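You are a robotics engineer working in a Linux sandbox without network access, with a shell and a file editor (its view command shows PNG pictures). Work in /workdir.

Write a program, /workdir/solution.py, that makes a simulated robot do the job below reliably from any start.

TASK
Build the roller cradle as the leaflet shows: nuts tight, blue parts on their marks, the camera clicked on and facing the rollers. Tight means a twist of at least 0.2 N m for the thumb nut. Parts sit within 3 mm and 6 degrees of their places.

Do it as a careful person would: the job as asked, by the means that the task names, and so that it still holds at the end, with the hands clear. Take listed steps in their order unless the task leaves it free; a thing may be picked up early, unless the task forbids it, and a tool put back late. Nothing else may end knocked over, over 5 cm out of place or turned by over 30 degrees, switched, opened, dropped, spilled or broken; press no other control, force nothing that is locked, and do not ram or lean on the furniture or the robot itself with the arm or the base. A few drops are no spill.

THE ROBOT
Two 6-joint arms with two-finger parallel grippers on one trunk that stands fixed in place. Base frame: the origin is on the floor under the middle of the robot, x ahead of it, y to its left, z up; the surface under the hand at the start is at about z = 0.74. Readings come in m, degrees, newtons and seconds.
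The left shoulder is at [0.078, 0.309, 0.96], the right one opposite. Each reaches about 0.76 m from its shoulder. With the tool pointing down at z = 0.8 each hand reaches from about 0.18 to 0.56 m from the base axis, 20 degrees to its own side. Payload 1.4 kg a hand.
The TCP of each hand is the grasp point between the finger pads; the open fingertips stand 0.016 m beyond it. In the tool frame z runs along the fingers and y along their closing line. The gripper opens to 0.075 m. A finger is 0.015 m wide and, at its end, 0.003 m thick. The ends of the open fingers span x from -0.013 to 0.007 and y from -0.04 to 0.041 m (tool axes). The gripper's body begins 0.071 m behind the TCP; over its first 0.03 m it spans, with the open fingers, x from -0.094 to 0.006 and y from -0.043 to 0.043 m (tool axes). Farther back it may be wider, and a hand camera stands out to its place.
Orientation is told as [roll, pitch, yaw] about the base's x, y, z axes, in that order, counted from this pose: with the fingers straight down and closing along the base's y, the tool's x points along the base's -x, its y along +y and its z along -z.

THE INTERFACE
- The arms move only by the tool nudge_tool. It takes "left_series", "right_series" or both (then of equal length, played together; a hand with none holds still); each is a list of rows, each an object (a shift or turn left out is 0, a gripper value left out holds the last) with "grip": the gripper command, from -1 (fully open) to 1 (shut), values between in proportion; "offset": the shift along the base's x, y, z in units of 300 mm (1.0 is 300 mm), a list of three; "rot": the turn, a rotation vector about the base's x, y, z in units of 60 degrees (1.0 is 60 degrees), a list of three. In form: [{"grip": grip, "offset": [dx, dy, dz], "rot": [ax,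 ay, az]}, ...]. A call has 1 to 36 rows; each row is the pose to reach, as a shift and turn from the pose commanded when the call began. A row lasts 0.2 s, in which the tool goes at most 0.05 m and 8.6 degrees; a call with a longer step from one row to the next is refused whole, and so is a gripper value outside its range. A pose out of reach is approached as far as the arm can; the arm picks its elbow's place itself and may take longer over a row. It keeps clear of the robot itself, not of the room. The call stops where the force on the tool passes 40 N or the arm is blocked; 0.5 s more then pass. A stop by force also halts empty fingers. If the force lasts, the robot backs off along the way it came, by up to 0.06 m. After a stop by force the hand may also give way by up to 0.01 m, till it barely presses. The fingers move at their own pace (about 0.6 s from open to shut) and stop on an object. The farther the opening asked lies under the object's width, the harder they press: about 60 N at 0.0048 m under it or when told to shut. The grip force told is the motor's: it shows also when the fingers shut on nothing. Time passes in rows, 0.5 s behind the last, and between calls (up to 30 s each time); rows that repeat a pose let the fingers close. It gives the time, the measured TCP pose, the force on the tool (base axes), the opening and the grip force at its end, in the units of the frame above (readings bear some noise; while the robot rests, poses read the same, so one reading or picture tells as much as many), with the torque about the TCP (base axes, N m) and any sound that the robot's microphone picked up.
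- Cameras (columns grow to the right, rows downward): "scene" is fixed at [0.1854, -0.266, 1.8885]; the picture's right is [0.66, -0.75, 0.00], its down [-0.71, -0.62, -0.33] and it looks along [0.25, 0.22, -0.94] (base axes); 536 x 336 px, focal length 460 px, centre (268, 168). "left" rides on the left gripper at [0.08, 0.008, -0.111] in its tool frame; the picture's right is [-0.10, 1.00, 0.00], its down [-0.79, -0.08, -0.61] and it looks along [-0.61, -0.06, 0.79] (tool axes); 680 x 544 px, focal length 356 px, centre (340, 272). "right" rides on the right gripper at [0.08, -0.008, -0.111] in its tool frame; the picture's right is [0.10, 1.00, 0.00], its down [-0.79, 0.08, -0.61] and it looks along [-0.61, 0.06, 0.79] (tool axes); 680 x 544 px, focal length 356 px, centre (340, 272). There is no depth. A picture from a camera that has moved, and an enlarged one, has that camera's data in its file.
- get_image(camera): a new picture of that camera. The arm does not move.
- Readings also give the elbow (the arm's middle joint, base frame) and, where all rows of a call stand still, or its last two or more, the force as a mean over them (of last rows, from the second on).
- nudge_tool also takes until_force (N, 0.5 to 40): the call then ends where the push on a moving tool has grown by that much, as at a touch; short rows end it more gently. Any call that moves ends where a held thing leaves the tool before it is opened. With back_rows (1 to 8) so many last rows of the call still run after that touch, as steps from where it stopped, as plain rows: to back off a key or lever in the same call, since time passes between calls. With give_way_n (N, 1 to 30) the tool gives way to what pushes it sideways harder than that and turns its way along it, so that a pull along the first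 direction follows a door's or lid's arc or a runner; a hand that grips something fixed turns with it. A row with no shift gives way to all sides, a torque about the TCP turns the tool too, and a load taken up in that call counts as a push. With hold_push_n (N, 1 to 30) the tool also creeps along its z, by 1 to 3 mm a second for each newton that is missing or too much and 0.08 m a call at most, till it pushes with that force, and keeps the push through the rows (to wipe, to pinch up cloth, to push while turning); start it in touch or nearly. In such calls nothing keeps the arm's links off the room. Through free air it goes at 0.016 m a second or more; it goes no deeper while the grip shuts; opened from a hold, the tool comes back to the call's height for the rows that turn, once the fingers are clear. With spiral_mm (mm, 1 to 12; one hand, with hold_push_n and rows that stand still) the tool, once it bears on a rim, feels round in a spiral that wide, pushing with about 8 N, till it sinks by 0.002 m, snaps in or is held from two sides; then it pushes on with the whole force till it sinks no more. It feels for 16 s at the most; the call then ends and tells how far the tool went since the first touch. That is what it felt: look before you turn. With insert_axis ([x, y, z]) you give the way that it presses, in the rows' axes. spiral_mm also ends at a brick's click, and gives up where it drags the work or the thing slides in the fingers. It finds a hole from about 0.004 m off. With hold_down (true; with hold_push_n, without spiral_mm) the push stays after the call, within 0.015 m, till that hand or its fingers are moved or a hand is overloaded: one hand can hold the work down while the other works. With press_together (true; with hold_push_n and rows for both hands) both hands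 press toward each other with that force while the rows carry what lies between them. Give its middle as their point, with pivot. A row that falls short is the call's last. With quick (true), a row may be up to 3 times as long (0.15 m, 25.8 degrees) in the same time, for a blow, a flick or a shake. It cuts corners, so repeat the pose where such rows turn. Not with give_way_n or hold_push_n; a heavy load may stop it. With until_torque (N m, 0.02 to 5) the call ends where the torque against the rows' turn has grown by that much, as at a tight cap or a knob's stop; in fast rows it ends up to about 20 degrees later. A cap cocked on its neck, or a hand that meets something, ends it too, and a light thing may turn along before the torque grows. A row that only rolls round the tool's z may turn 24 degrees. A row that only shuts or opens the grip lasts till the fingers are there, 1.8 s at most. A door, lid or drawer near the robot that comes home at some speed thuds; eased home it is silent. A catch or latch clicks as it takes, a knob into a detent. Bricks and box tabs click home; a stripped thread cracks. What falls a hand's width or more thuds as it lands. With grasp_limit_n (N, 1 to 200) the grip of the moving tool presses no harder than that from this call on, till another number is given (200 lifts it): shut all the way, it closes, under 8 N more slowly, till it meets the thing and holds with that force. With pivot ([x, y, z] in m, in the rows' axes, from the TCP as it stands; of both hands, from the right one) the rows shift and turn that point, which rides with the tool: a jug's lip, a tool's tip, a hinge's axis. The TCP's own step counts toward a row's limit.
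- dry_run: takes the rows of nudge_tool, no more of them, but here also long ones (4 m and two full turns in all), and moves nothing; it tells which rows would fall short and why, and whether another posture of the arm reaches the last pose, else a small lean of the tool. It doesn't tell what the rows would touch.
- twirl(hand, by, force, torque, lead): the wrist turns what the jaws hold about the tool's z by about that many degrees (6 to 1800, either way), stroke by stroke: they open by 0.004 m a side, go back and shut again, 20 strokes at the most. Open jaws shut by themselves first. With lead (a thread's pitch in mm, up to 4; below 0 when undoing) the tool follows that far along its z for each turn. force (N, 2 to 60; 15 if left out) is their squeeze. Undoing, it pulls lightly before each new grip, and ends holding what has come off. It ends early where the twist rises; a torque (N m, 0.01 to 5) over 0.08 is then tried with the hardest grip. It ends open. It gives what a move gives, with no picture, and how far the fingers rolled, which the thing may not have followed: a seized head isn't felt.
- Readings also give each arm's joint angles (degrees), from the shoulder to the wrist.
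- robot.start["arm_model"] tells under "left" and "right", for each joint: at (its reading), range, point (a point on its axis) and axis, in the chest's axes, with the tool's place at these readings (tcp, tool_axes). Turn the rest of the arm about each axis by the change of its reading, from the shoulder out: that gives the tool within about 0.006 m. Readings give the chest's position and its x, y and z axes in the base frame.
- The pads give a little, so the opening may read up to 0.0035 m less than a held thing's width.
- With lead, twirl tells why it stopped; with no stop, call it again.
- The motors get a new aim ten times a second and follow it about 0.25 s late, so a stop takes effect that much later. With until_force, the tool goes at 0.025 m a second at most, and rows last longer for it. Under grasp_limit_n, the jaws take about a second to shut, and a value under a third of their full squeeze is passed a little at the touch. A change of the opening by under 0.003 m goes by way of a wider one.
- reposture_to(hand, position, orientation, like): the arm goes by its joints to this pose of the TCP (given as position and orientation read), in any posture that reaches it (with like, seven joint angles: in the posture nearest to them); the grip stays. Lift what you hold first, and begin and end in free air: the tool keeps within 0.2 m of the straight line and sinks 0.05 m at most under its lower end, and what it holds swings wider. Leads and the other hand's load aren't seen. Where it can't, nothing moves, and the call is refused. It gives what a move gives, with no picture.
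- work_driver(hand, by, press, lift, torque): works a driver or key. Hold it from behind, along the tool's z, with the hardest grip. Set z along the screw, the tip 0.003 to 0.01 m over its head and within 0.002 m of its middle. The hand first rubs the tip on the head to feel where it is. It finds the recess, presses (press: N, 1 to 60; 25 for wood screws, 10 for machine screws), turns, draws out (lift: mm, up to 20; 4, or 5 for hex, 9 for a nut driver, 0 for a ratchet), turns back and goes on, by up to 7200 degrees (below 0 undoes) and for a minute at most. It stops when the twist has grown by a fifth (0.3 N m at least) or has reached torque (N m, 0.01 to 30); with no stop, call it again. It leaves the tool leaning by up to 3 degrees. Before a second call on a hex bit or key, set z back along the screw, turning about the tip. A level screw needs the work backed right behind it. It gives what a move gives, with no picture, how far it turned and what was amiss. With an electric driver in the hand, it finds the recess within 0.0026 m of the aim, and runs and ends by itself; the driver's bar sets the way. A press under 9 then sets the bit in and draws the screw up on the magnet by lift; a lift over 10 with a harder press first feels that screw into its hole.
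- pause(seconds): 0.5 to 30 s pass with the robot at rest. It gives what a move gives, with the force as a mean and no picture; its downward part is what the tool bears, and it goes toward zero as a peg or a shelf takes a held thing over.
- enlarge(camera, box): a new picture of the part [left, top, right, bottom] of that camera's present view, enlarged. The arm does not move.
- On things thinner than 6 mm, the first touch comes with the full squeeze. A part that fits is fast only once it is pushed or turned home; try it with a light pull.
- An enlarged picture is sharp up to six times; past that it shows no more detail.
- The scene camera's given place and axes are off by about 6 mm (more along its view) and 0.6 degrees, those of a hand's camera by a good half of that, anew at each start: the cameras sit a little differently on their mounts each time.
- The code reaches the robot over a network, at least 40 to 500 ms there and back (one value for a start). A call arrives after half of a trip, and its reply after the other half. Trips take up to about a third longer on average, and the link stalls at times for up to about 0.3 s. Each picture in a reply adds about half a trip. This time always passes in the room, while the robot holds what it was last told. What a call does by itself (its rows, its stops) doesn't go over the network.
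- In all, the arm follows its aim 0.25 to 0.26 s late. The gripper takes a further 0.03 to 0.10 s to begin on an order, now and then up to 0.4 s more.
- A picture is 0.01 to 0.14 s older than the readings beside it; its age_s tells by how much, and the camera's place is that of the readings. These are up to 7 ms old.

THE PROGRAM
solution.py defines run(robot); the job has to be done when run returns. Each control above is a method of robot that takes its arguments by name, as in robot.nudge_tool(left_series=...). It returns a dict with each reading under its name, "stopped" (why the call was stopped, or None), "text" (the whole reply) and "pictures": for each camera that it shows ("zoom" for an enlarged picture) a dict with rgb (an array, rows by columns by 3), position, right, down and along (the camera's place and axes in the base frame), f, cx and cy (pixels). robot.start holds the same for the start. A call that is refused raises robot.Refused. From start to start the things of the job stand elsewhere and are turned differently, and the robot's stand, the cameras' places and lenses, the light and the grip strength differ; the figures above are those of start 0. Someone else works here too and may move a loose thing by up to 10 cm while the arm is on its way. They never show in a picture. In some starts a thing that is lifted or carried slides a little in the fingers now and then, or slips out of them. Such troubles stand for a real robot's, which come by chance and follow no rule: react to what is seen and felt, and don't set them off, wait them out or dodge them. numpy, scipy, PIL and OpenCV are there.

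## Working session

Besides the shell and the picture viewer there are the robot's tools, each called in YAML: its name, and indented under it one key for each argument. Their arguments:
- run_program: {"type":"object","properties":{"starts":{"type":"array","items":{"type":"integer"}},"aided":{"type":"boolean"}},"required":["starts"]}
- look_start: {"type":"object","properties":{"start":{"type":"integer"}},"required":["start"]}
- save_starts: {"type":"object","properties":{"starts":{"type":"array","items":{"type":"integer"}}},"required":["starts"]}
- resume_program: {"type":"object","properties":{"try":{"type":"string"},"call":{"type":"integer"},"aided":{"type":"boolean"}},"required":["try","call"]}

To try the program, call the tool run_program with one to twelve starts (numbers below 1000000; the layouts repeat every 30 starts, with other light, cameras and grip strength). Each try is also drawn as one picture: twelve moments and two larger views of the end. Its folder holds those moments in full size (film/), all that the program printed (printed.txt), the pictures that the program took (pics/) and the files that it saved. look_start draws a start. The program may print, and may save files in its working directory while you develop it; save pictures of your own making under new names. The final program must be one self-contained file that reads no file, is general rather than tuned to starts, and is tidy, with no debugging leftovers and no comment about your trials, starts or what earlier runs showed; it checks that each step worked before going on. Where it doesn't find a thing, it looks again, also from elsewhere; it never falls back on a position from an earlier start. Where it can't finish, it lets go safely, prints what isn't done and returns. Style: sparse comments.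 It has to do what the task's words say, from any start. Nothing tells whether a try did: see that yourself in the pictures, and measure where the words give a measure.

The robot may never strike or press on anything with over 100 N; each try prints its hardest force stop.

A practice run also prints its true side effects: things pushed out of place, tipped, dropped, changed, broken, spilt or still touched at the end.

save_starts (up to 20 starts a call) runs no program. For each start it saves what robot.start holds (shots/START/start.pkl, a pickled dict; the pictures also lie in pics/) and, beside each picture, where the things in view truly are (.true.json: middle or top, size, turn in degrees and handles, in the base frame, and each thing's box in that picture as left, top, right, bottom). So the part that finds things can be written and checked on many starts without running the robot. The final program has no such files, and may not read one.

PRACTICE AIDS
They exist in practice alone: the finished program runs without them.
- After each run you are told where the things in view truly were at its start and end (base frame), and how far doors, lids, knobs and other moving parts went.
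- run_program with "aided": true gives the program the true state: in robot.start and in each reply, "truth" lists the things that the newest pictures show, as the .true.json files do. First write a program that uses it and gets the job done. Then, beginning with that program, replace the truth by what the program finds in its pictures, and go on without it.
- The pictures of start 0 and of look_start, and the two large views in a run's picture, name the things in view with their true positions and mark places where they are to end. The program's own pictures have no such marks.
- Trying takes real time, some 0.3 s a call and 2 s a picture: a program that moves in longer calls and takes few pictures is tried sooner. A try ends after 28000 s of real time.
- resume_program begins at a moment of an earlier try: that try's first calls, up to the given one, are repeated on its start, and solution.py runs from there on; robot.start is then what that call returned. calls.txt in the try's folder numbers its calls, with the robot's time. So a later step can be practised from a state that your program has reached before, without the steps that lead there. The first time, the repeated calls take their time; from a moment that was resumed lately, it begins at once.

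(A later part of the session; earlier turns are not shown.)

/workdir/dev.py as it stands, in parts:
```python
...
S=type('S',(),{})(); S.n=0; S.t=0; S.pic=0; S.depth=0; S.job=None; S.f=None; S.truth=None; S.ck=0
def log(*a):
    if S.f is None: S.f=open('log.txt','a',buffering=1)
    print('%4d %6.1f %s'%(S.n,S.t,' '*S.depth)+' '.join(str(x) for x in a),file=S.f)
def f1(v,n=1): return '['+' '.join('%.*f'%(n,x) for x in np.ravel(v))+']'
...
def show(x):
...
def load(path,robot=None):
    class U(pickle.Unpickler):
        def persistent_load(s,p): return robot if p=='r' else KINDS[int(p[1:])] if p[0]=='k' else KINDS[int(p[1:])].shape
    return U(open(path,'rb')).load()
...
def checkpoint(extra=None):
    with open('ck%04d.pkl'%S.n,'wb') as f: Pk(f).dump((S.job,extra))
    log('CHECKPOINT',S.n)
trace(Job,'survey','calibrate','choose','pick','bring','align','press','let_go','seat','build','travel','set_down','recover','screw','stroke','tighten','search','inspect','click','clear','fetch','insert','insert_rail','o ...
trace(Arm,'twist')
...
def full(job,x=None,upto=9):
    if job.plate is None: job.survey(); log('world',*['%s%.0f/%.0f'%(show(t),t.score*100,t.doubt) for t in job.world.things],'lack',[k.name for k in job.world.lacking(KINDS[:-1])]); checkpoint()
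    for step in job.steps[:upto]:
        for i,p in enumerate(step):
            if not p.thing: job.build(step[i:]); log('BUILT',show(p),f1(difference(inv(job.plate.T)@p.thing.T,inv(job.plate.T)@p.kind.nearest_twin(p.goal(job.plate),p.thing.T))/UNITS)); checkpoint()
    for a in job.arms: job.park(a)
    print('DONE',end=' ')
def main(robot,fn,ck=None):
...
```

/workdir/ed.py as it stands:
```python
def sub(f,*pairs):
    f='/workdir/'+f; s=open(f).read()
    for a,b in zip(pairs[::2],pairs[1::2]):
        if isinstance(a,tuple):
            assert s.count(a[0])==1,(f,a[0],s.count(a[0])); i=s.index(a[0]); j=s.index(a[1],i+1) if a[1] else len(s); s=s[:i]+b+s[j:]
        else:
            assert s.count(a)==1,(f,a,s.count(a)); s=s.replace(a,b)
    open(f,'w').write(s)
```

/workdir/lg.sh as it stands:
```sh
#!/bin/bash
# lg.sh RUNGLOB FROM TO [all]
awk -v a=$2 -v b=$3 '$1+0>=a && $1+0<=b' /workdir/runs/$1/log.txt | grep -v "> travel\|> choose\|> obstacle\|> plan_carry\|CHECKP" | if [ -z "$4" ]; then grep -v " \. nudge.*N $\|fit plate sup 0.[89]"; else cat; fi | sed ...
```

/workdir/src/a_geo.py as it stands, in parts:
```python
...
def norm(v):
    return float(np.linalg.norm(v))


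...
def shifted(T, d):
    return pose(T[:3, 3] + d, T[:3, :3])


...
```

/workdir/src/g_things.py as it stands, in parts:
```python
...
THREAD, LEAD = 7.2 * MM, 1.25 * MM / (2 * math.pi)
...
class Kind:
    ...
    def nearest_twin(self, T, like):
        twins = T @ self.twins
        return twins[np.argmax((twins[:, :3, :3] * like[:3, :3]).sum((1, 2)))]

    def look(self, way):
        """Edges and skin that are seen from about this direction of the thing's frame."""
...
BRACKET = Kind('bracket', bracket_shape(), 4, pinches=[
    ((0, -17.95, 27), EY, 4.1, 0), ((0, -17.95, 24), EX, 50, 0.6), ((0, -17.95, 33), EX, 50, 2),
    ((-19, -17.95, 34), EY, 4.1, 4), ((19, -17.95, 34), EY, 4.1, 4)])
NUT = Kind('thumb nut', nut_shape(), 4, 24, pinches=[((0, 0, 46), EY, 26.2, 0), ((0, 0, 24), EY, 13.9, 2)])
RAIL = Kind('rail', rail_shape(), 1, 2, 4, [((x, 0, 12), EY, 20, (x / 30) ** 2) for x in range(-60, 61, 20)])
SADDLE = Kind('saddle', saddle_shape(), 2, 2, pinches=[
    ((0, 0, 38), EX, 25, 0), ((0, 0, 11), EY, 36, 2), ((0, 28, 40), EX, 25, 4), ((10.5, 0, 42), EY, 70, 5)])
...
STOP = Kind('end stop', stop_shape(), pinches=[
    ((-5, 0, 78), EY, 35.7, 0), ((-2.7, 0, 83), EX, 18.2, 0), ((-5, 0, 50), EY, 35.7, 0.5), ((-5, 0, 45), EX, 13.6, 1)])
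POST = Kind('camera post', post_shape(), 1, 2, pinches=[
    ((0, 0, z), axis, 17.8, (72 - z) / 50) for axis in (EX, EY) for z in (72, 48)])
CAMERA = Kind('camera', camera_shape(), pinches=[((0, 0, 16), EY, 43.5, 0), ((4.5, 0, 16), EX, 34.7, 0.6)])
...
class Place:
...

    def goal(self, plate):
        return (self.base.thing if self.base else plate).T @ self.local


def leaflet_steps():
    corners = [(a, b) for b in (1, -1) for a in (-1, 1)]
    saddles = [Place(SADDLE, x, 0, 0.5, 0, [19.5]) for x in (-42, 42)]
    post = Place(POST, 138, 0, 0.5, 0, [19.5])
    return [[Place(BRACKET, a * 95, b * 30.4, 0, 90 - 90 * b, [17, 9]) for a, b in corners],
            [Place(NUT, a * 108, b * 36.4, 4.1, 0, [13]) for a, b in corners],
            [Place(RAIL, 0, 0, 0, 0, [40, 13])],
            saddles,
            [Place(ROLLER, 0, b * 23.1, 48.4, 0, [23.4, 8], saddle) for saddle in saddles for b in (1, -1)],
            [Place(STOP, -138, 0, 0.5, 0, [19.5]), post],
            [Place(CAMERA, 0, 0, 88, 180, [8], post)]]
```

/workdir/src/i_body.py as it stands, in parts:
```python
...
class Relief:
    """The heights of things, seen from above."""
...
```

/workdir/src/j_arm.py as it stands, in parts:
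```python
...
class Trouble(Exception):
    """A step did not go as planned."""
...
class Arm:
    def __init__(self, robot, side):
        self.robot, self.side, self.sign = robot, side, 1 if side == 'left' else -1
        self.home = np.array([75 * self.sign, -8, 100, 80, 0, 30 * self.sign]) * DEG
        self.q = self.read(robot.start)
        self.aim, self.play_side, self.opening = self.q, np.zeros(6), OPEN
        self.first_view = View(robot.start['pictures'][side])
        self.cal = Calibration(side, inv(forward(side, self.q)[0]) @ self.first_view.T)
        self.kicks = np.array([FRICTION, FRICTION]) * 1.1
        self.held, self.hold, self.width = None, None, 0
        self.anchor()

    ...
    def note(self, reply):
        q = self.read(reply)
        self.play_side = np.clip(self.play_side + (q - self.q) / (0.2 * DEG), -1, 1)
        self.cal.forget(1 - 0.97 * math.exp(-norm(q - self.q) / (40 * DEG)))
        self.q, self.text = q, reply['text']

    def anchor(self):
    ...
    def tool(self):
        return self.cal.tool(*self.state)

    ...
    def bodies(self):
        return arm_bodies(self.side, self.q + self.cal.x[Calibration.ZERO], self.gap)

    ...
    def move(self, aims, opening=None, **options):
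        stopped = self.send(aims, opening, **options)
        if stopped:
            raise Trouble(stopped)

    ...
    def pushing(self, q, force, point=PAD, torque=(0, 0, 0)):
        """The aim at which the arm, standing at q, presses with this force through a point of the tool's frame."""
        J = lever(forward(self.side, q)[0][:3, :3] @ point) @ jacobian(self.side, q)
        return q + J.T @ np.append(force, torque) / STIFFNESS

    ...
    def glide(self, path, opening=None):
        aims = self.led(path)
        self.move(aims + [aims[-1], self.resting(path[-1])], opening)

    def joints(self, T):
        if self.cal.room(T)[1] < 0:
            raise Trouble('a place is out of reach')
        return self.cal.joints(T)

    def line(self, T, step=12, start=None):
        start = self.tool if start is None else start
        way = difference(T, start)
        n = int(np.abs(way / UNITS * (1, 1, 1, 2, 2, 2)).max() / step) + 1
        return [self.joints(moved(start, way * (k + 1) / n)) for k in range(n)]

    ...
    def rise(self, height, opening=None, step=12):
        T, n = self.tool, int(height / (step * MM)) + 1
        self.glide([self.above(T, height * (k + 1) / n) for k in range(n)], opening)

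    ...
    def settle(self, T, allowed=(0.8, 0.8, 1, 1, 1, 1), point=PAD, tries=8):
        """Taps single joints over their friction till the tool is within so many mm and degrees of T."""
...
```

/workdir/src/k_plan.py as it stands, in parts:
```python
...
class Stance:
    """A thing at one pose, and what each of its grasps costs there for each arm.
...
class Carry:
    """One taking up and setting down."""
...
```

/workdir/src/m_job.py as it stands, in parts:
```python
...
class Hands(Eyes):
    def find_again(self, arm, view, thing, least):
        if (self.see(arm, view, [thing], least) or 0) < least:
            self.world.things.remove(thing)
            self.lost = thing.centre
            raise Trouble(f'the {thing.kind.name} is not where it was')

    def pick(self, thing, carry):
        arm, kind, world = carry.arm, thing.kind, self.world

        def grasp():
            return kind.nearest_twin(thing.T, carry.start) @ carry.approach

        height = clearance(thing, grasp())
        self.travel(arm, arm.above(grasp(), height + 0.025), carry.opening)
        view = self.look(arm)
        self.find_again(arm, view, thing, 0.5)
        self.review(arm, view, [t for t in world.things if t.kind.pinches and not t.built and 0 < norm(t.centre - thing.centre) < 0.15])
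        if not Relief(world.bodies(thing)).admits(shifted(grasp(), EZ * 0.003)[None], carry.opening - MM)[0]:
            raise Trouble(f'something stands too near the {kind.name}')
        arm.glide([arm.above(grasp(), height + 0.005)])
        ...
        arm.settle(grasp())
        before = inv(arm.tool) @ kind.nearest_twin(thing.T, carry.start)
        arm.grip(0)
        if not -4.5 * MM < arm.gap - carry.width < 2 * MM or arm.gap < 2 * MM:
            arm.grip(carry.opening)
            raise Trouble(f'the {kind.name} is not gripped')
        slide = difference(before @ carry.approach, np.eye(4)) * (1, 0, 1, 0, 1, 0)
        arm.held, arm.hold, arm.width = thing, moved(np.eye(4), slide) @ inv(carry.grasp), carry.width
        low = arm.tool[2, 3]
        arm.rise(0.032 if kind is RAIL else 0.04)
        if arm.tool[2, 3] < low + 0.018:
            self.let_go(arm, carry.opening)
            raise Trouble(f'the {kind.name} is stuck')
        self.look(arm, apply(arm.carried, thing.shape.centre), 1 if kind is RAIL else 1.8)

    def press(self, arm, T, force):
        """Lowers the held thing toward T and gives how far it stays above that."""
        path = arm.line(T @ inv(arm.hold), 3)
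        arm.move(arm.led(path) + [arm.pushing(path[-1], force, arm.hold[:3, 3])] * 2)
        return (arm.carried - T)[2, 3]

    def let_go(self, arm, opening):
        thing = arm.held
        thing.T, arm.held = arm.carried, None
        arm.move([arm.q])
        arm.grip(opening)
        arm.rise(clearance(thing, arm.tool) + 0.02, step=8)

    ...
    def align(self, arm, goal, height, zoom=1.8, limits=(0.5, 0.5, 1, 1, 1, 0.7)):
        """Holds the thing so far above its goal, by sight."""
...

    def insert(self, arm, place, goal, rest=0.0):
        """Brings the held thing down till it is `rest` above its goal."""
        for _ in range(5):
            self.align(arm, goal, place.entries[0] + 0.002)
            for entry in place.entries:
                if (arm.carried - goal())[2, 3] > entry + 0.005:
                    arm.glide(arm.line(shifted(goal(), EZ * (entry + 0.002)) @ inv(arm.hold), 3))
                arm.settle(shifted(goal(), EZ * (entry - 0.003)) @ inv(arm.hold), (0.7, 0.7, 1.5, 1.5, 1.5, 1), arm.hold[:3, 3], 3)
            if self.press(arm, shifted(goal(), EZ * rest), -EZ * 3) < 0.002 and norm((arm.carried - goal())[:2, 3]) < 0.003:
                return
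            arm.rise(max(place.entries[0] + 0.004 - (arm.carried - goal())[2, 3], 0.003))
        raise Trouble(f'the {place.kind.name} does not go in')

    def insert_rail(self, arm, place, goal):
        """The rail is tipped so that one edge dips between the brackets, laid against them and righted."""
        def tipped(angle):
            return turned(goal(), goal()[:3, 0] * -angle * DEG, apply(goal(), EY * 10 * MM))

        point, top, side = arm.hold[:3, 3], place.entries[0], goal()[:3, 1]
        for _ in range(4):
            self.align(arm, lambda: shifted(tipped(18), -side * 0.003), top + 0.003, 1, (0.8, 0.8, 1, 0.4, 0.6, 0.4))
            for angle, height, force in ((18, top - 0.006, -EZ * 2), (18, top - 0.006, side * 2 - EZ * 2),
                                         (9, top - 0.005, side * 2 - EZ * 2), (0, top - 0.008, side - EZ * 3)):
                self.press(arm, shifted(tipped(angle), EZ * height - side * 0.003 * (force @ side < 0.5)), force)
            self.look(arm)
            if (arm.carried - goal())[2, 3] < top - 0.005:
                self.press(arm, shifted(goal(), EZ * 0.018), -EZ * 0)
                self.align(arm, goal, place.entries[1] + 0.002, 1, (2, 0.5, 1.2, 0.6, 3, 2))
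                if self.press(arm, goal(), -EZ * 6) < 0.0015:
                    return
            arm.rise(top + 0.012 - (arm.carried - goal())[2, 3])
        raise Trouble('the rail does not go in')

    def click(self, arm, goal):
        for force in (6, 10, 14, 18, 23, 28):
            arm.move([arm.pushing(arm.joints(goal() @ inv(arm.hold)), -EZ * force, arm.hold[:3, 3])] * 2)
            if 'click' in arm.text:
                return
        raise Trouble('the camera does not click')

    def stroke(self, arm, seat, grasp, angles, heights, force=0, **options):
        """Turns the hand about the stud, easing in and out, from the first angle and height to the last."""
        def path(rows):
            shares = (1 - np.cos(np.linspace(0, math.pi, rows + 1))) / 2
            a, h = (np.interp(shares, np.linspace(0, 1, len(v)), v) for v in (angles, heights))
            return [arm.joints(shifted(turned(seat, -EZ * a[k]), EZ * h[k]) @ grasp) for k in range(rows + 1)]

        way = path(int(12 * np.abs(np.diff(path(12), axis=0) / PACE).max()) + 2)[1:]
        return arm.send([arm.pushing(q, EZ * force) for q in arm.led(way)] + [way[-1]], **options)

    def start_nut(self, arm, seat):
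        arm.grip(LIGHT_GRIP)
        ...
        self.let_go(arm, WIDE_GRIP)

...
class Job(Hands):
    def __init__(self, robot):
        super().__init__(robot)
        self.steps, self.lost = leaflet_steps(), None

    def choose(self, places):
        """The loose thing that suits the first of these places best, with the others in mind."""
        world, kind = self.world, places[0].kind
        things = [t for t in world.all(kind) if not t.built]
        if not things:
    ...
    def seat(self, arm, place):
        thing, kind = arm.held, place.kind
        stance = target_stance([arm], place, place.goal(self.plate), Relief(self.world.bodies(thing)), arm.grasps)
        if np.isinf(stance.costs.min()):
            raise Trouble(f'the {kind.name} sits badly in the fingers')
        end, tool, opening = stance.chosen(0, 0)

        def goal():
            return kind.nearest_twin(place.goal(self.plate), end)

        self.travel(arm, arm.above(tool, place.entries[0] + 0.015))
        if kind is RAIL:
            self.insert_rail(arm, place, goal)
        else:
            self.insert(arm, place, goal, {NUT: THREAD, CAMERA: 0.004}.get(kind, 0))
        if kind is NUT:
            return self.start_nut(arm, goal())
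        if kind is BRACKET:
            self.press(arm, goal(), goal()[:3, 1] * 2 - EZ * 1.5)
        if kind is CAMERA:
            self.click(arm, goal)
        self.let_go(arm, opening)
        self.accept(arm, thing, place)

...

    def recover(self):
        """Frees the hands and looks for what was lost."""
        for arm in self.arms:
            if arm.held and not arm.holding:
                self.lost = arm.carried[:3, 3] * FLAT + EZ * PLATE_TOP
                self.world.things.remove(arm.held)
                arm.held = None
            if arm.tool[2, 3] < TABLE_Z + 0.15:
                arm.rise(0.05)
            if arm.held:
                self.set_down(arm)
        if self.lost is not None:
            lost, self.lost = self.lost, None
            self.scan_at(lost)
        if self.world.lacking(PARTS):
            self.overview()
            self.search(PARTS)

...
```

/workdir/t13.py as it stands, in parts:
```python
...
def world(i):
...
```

View /workdir/runs/020_start35/film.png

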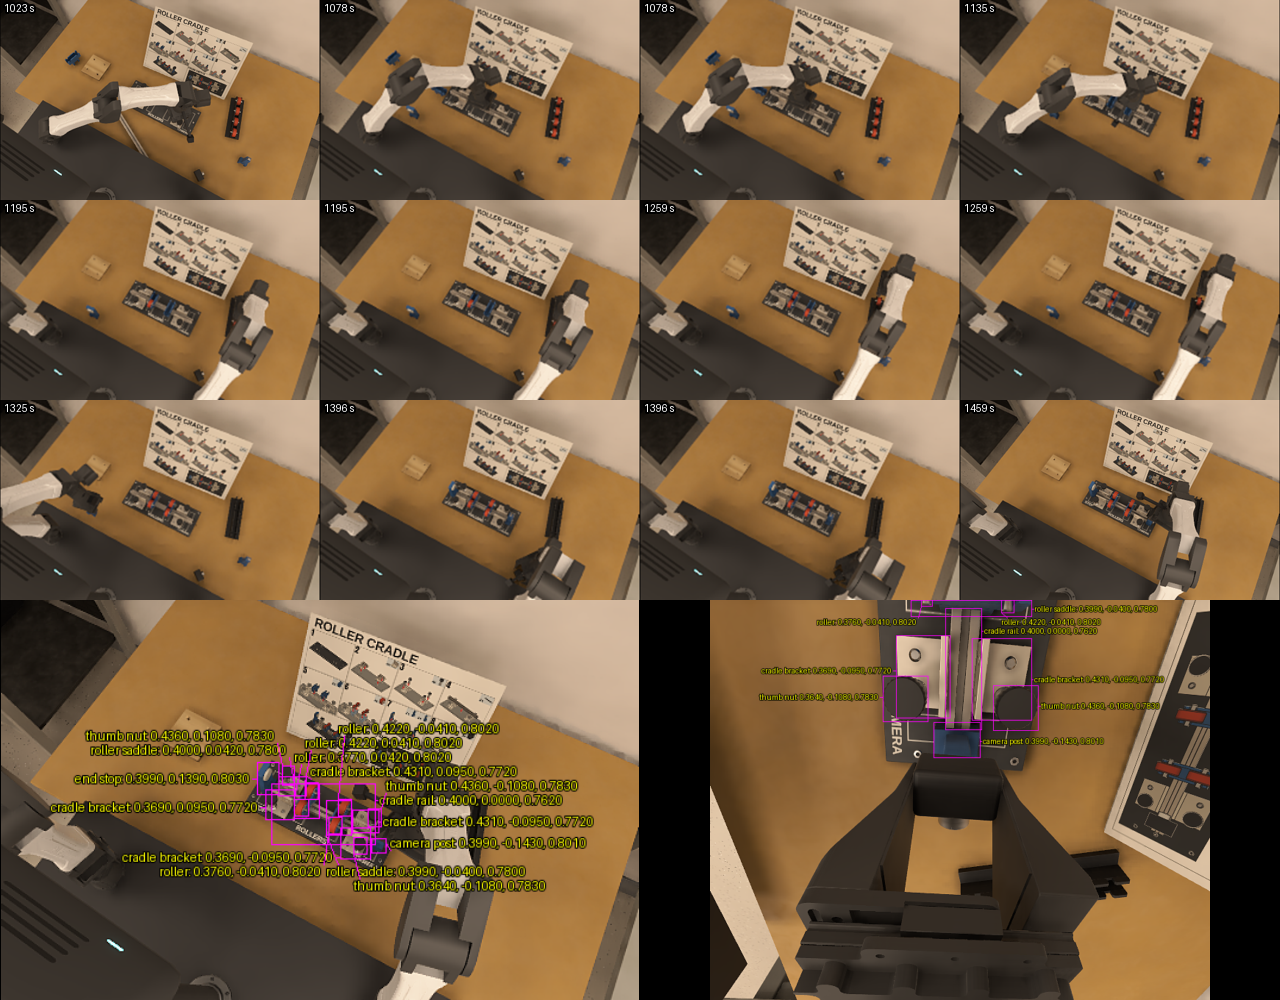

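```bash
cd /workdir && python3 - <<'E'
from ed import sub
sub('src/g_things.py',("    def goal(self, plate):","def leaflet_steps"),
'''    def mark(self, plate):
        return (self.base.mark(plate) if self.base else plate.T) @ self.local

    def goal(self, plate):
        """The place on its base as that truly stands."""
        base = self.base
        return base.kind.nearest_twin(base.thing.T, base.mark(plate)) @ self.local if base else self.mark(plate)


''',"[19.5]) for x","[19.5]) for x")
sub('src/j_arm.py',"        self.q, self.text = q, reply['text']\n","        self.q, self.clicked = q, self.clicked or 'snap' in reply['text'] or 'click' in reply['text']\n",
"self.held, self.hold, self.width = None, None, 0","self.held, self.hold, self.width, self.clicked = None, None, 0, False")
sub('src/m_job.py',"    def pick(self, thing, carry):","    def take_hold(self, thing, carry):",
"        low = arm.tool[2, 3]\n","""
    def pick(self, thing, carry):
        self.take_hold(thing, carry)
        arm, kind = carry.arm, thing.kind
        low = arm.tool[2, 3]
""",
("    def insert(self","    def insert_rail"),
'''    def insert(self, arm, place, goal, rest):
        """Brings the held thing down, past each rim in turn, till it is `rest` above its goal."""
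        def height():
            return (arm.carried - goal())[2, 3]

        def lower(level):
            if height() > level + 0.008:
                arm.glide(arm.line(shifted(goal(), EZ * (level + 0.005)) @ inv(arm.hold), 3))
            T = shifted(goal(), EZ * level)
            arm.settle(T @ inv(arm.hold), (0.6, 0.6, 1.2, 1.5, 1.5, 1), arm.hold[:3, 3], 4)
            return height() < level + 0.002 or self.press(arm, T, -EZ * 1.5) < 0.002

        for _ in range(6):
            self.align(arm, goal, place.entries[0] + 0.002)
            down = all(lower(level) for level in [*(place.entries - 0.004), rest])
            if arm.clicked or down and norm((arm.carried - goal())[:2, 3]) < 0.004:
                return
            arm.rise(max(place.entries[0] + 0.004 - height(), 0.003))
        raise Trouble(f'the {place.kind.name} does not go in')

''',
("    def click(self","    def stroke"),
'''    def click(self, arm, goal):
        for force in (1, 2, 3, 4.5, 6, 9, 13, 18):
            if not arm.clicked:
                arm.move([arm.pushing(arm.joints(goal() @ inv(arm.hold)), -EZ * force, arm.hold[:3, 3])] * 2)
        arm.move([arm.q])
        if not arm.clicked:
            raise Trouble('the camera does not click')

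    def slide_to(self, arm, mark):
        self.align(arm, lambda: arm.held.kind.nearest_twin(mark, arm.carried), 0.5 * MM, 1.5, (0.8, 0.5, 1, 1, 1, 1.5))

''',
("        if kind is RAIL:\n            self.insert_rail","    def recover"),
'''        arm.clicked = False
        if kind is RAIL:
            self.insert_rail(arm, place, goal)
        else:
            self.insert(arm, place, goal, {NUT: THREAD, CAMERA: 0.002}.get(kind, 0))
        if kind is NUT:
            return self.start_nut(arm, goal())
        if kind is BRACKET:
            self.press(arm, goal(), goal()[:3, 1] * 2 - EZ * 1.5)
        if kind is CAMERA:
            self.click(arm, goal)
            place.base.thing.doubt = 1.5
        if kind in (SADDLE, STOP, POST, CAMERA):
            self.slide_to(arm, place.mark(self.plate))
        self.let_go(arm, opening)
        self.accept(arm, thing, place)

    def accept(self, arm, thing, place):
        goal = place.kind.nearest_twin(place.goal(self.plate), thing.T)
        thing.T, thing.level, thing.doubt = goal, False, 1.5
        self.find_again(arm, self.look(arm, thing.centre, 1 if place.kind is RAIL else 1.6), thing, 0.45)
        if norm((inv(goal) @ thing.T)[:3, 3] * (0.3 if thing.kind.colour == BLUE else 1, 1, 1)) > 0.0028:
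            raise Trouble(f'the {place.kind.name} is not in its place')
        thing.built, thing.level, thing.doubt, place.thing = True, True, 0.7, thing

    def astray(self, place):
        return place.kind.colour == BLUE and abs((inv(place.mark(self.plate)) @ place.thing.T)[0, 3]) > 1.5 * MM

    def true_up(self, place):
        """Slides a blue part along the rail to its mark; the post goes by the camera once that is on."""
        handle = next((p for p in self.places if p.base is place and p.kind is CAMERA and p.thing), place)
        stance = Stance(self.arms, handle.kind, handle.thing.T, Relief(self.world.bodies(handle.thing)))
        carry = Carry(self.arms, stance, stance)
        if np.isinf(carry.cost):
            raise Trouble(f'no grasp reaches the {handle.kind.name}')
        self.take_hold(handle.thing, carry)
        self.slide_to(carry.arm, handle.mark(self.plate))
        self.let_go(carry.arm, carry.opening)
        self.accept(carry.arm, place.thing, place)

''',
"        self.steps, self.lost = leaflet_steps(), None\n","        self.steps, self.lost = leaflet_steps(), None\n\n    @property\n    def places(self):\n        return [place for step in self.steps for place in step]\n")
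sub('dev.py',"'scan_at','obstacle')","'scan_at','obstacle','true_up')",
"; checkpoint()\n    for a in job.arms","""; checkpoint()
            for o in job.places:
                for _ in range(3):
                    if o.thing and job.astray(o): log('ASTRAY',show(o),f1((inv(o.mark(job.plate))@o.thing.T)[:3,3]*1e3)); job.true_up(o); log('NOW',f1((inv(o.mark(job.plate))@o.thing.T)[:3,3]*1e3))
    for a in job.arms""")
E
cat > solution.py <<'E'
import sys; sys.path.insert(0,'/workdir')
from dev import *
S.limit=0
def go(job,x):
    for a in job.arms: a.clicked=False
    full(job)
    for o in (job.steps[3][1],job.steps[5][1]):
        log('BEFORE',show(o),f1((inv(o.mark(job.plate))@o.thing.T)[:3,3]*1e3)); job.true_up(o); log('NOW',f1((inv(o.mark(job.plate))@o.thing.T)[:3,3]*1e3))
def run(robot): main(robot,go,'019_start35/ck0751.pkl')
E
python3 - <<'E'
import os; os.chdir('/workdir')
import sys; sys.path.insert(0,'.')
from dev import *
job,_=load('runs/020_start35/ck0849.pkl')
for p in job.steps[3]+job.steps[5]:
    s=Stance(job.arms,p.kind,p.thing.T,Relief(job.world.bodies(p.thing))); print(show(Carry(job.arms,s,s)),f1((inv(p.mark(job.plate))@p.thing.T)[:3,3]*1e3))
E
```

```text
<carry left 1.6 w25 o35 lean 15 to [392 42 753]> [0.5 -0.5 0.6]
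<carry left 1.6 w25 o35 lean 15 to [392 -39 753]> [-1.9 -0.4 0.4]
<carry left 0.0 w18 o34 lean 15 to [391 140 753]> [-1.4 -0.6 0.8]
<carry right 0.0 w18 o34 lean 15 to [392 -139 753]> [1.5 -0.5 0.7]
```

resume_program:
  try: "019_start35"
  call: 751

```text
start 35: the program ran to its end; ended at 1281 s after 19 calls; force stops 0; side effects: none; picture: runs/021_start35/film.png
truly, at the start (base frame, m): cradle bracket middle [0.573, 0.245, 0.76], turned -80.0 degrees; cradle bracket middle [0.522, 0.515, 0.76], turned -29.0 degrees; cradle bracket middle [0.47, -0.218, 0.76], turned -26.0 degrees; cradle bracket middle [0.29, -0.253, 0.76], turned 159.0 degrees; cradle rail middle [0.236, 0.073, 0.75], turned 61.0 degrees; roller saddle middle [0.414, 0.487, 0.767], turned -103.0 degrees; roller middle [0.44, -0.334, 0.77], turned -76.0 degrees; roller middle [0.489, -0.322, 0.77], turned -76.0 degrees; roller saddle middle [0.377, 0.206, 0.767], turned -177.0 degrees; roller middle [0.537, -0.31, 0.77], turned -76.0 degrees; roller middle [0.586, -0.298, 0.77], turned -76.0 degrees; end stop middle [0.226, 0.248, 0.79], turned -173.0 degrees; camera post middle [0.347, -0.417, 0.788], turned 179.0 degrees; thumb nut middle [0.455, 0.276, 0.766], turned 41.0 degrees; thumb nut middle [0.418, 0.356, 0.778], turned -170.0 degrees; thumb nut middle [0.57, 0.404, 0.766], turned -51.0 degrees
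truly, at the end (base frame, m): cradle bracket middle [0.431, -0.095, 0.772], turned -90.0 degrees; cradle bracket middle [0.431, 0.095, 0.772], turned -90.0 degrees; cradle bracket middle [0.369, -0.095, 0.772], turned 90.0 degrees; cradle bracket middle [0.369, 0.095, 0.772], turned 90.0 degrees; cradle rail middle [0.4, 0.0, 0.762], turned 90.0 degrees; roller saddle middle [0.4, -0.04, 0.78], turned -89.0 degrees; roller middle [0.377, 0.042, 0.802], turned -89.0 degrees; roller middle [0.423, 0.041, 0.802], turned -90.0 degrees; roller saddle middle [0.4, 0.042, 0.78], turned -90.0 degrees; roller middle [0.376, -0.042, 0.802], turned -89.0 degrees; roller middle [0.586, -0.298, 0.77], turned -76.0 degrees; end stop middle [0.226, 0.248, 0.79], turned -173.0 degrees; camera post middle [0.347, -0.417, 0.788], turned 179.0 degrees; thumb nut middle [0.436, -0.108, 0.783], turned -51.0 degrees; thumb nut middle [0.364, -0.108, 0.783], turned 117.0 degrees; thumb nut middle [0.436, 0.108, 0.783], turned 14.0 degrees
f len(S.troubles)>S.limit: raise Enough()
                                ^^^^^^^^^^^^^^
dev.Enough
['770 no grasp reaches the roller'] calls 770 pics 9 t 1280 real 30 cpu 8
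```

```bash
cd /workdir && ls && wc -l src/*.py dev.py lib.py && cat solution.py && W=260 ./lg.sh 021_start35 751 780
```

```text
__pycache__
cal.pkl
calib7.pkl
dev.py
dims.py
ed.py
exp0.py
lg.sh
lib.py
m.py
pics
runs
shots
solution.py
src
start0
t1.py
t10.py
t11.py
t12.py
t13.py
t14.py
t2.py
t3.py
t4.py
t5.py
t6.py
t7.py
t8.py
t9.py
tr.py
v
   146 src/a_geo.py
    61 src/b_kin.py
   154 src/c_shape.py
    98 src/d_parts.py
   172 src/e_fit.py
    93 src/f_cal.py
   157 src/g_things.py
   248 src/h_find.py
    73 src/i_body.py
   212 src/j_arm.py
   201 src/k_plan.py
   204 src/l_eyes.py
   333 src/m_job.py
   118 dev.py
    66 lib.py
  2336 total
import sys; sys.path.insert(0,'/workdir')
from dev import *
S.limit=0
def go(job,x):
    for a in job.arms: a.clicked=False
    full(job)
    for o in (job.steps[3][1],job.steps[5][1]):
        log('BEFORE',show(o),f1((inv(o.mark(job.plate))@o.thing.T)[:3,3]*1e3)); job.true_up(o); log('NOW',f1((inv(o.mark(job.plate))@o.thing.T)[:3,3]*1e3))
def run(robot): main(robot,go,'019_start35/ck0751.pkl')
 751 0.0 > build <at roller [0 -23]>
 751 0.0 < choose <roller [574 -298 772]> 
 751 0.0 > recover
 752 1257.3 > scan_at
 754 1260.5 fit rack sup 0.90 seen 130 d [-1.0 0.8 -0.5 0.0 0.1 -0.1] x2 1
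 754 1260.5 fit roller sup 0.89 seen 33 d [3.4 1.4 0.1 0.0 -0.0 0.7] x2 1
 754 1260.5 < choose <roller [578 -297 770]> 
 754 1260.5 > recover
 754 1260.5 > scan_at
 756 1263.0 fit rack sup 0.91 seen 127 d [-0.9 0.3 -0.1 0.0 0.1 0.2] x2 0
 756 1263.0 fit roller sup 0.88 seen 34 d [-0.3 0.7 0.0 0.0 -0.0 0.3] x2 0
 756 1263.0 < choose <roller [577 -297 770]> 
 756 1263.0 > recover
 756 1263.0 > scan_at
 758 1265.5 fit rack sup 0.90 seen 130 d [0.8 0.1 -0.3 0.1 0.1 -0.1] x2 0
 758 1265.5 fit roller sup 0.91 seen 31 d [0.5 0.0 0.0 0.0 -0.0 -0.2] x2 0
 758 1265.5 < choose <roller [578 -296 770]> 
 758 1265.5 > recover
 758 1265.5 > scan_at
 760 1268.1 fit rack sup 0.90 seen 128 d [-0.1 -0.1 -0.4 0.0 0.1 -0.1] x2 0
 760 1268.1 fit roller sup 0.91 seen 31 d [-0.0 -0.2 0.0 0.0 -0.0 -0.3] x2 0
 760 1268.1 < choose <roller [578 -297 770]> 
 760 1268.1 > recover
 760 1268.1 > scan_at
 762 1270.6 fit rack sup 0.90 seen 128 d [0.1 -0.3 -0.3 0.0 0.1 -0.0] x2 0
 762 1270.6 fit roller sup 0.91 seen 31 d [0.1 -0.3 -0.0 0.0 0.0 1.0] x2 0
 762 1270.6 < choose <roller [578 -297 770]> 
 762 1270.6 > recover
 762 1270.6 > scan_at
 764 1273.0 fit rack sup 0.90 seen 126 d [0.2 0.3 -0.3 0.0 0.1 0.0] x2 0
 764 1273.0 fit roller sup 0.93 seen 31 d [0.2 0.2 0.0 0.0 0.0 0.1] x2 0
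 764 1273.0 < choose <roller [578 -297 770]> 
 764 1273.0 > recover
 764 1273.0 > scan_at
 766 1275.5 fit rack sup 0.90 seen 126 d [-0.3 -0.1 -0.3 0.0 0.1 -0.0] x2 0
 766 1275.5 fit roller sup 0.91 seen 31 d [-0.3 -0.1 0.0 0.0 0.0 -0.4] x2 0
 766 1275.5 < choose <roller [578 -297 770]> 
 766 1275.5 > recover
 766 1275.5 > scan_at
 768 1278.0 fit rack sup 0.90 seen 130 d [0.5 -0.2 -0.3 0.1 0.1 -0.1] x2 0
 768 1278.0 fit roller sup 0.91 seen 31 d [0.4 -0.3 0.0 0.0 -0.0 0.2] x2 0
 768 1278.0 < choose <roller [578 -297 770]> 
 768 1278.0 > recover
 768 1278.0 > scan_at
 770 1280.4 fit rack sup 0.92 seen 127 d [-0.4 0.0 -0.4 0.0 0.1 0.0] x2 0
 770 1280.4 fit roller sup 0.92 seen 31 d [-0.4 0.0 0.0 0.0 -0.0 0.3] x2 0
 770 1280.4 < choose <roller [578 -297 770]> 
 770 1280.4 TROUBLE no grasp reaches the roller
 770 1280.4 Traceback (most recent call last):
```

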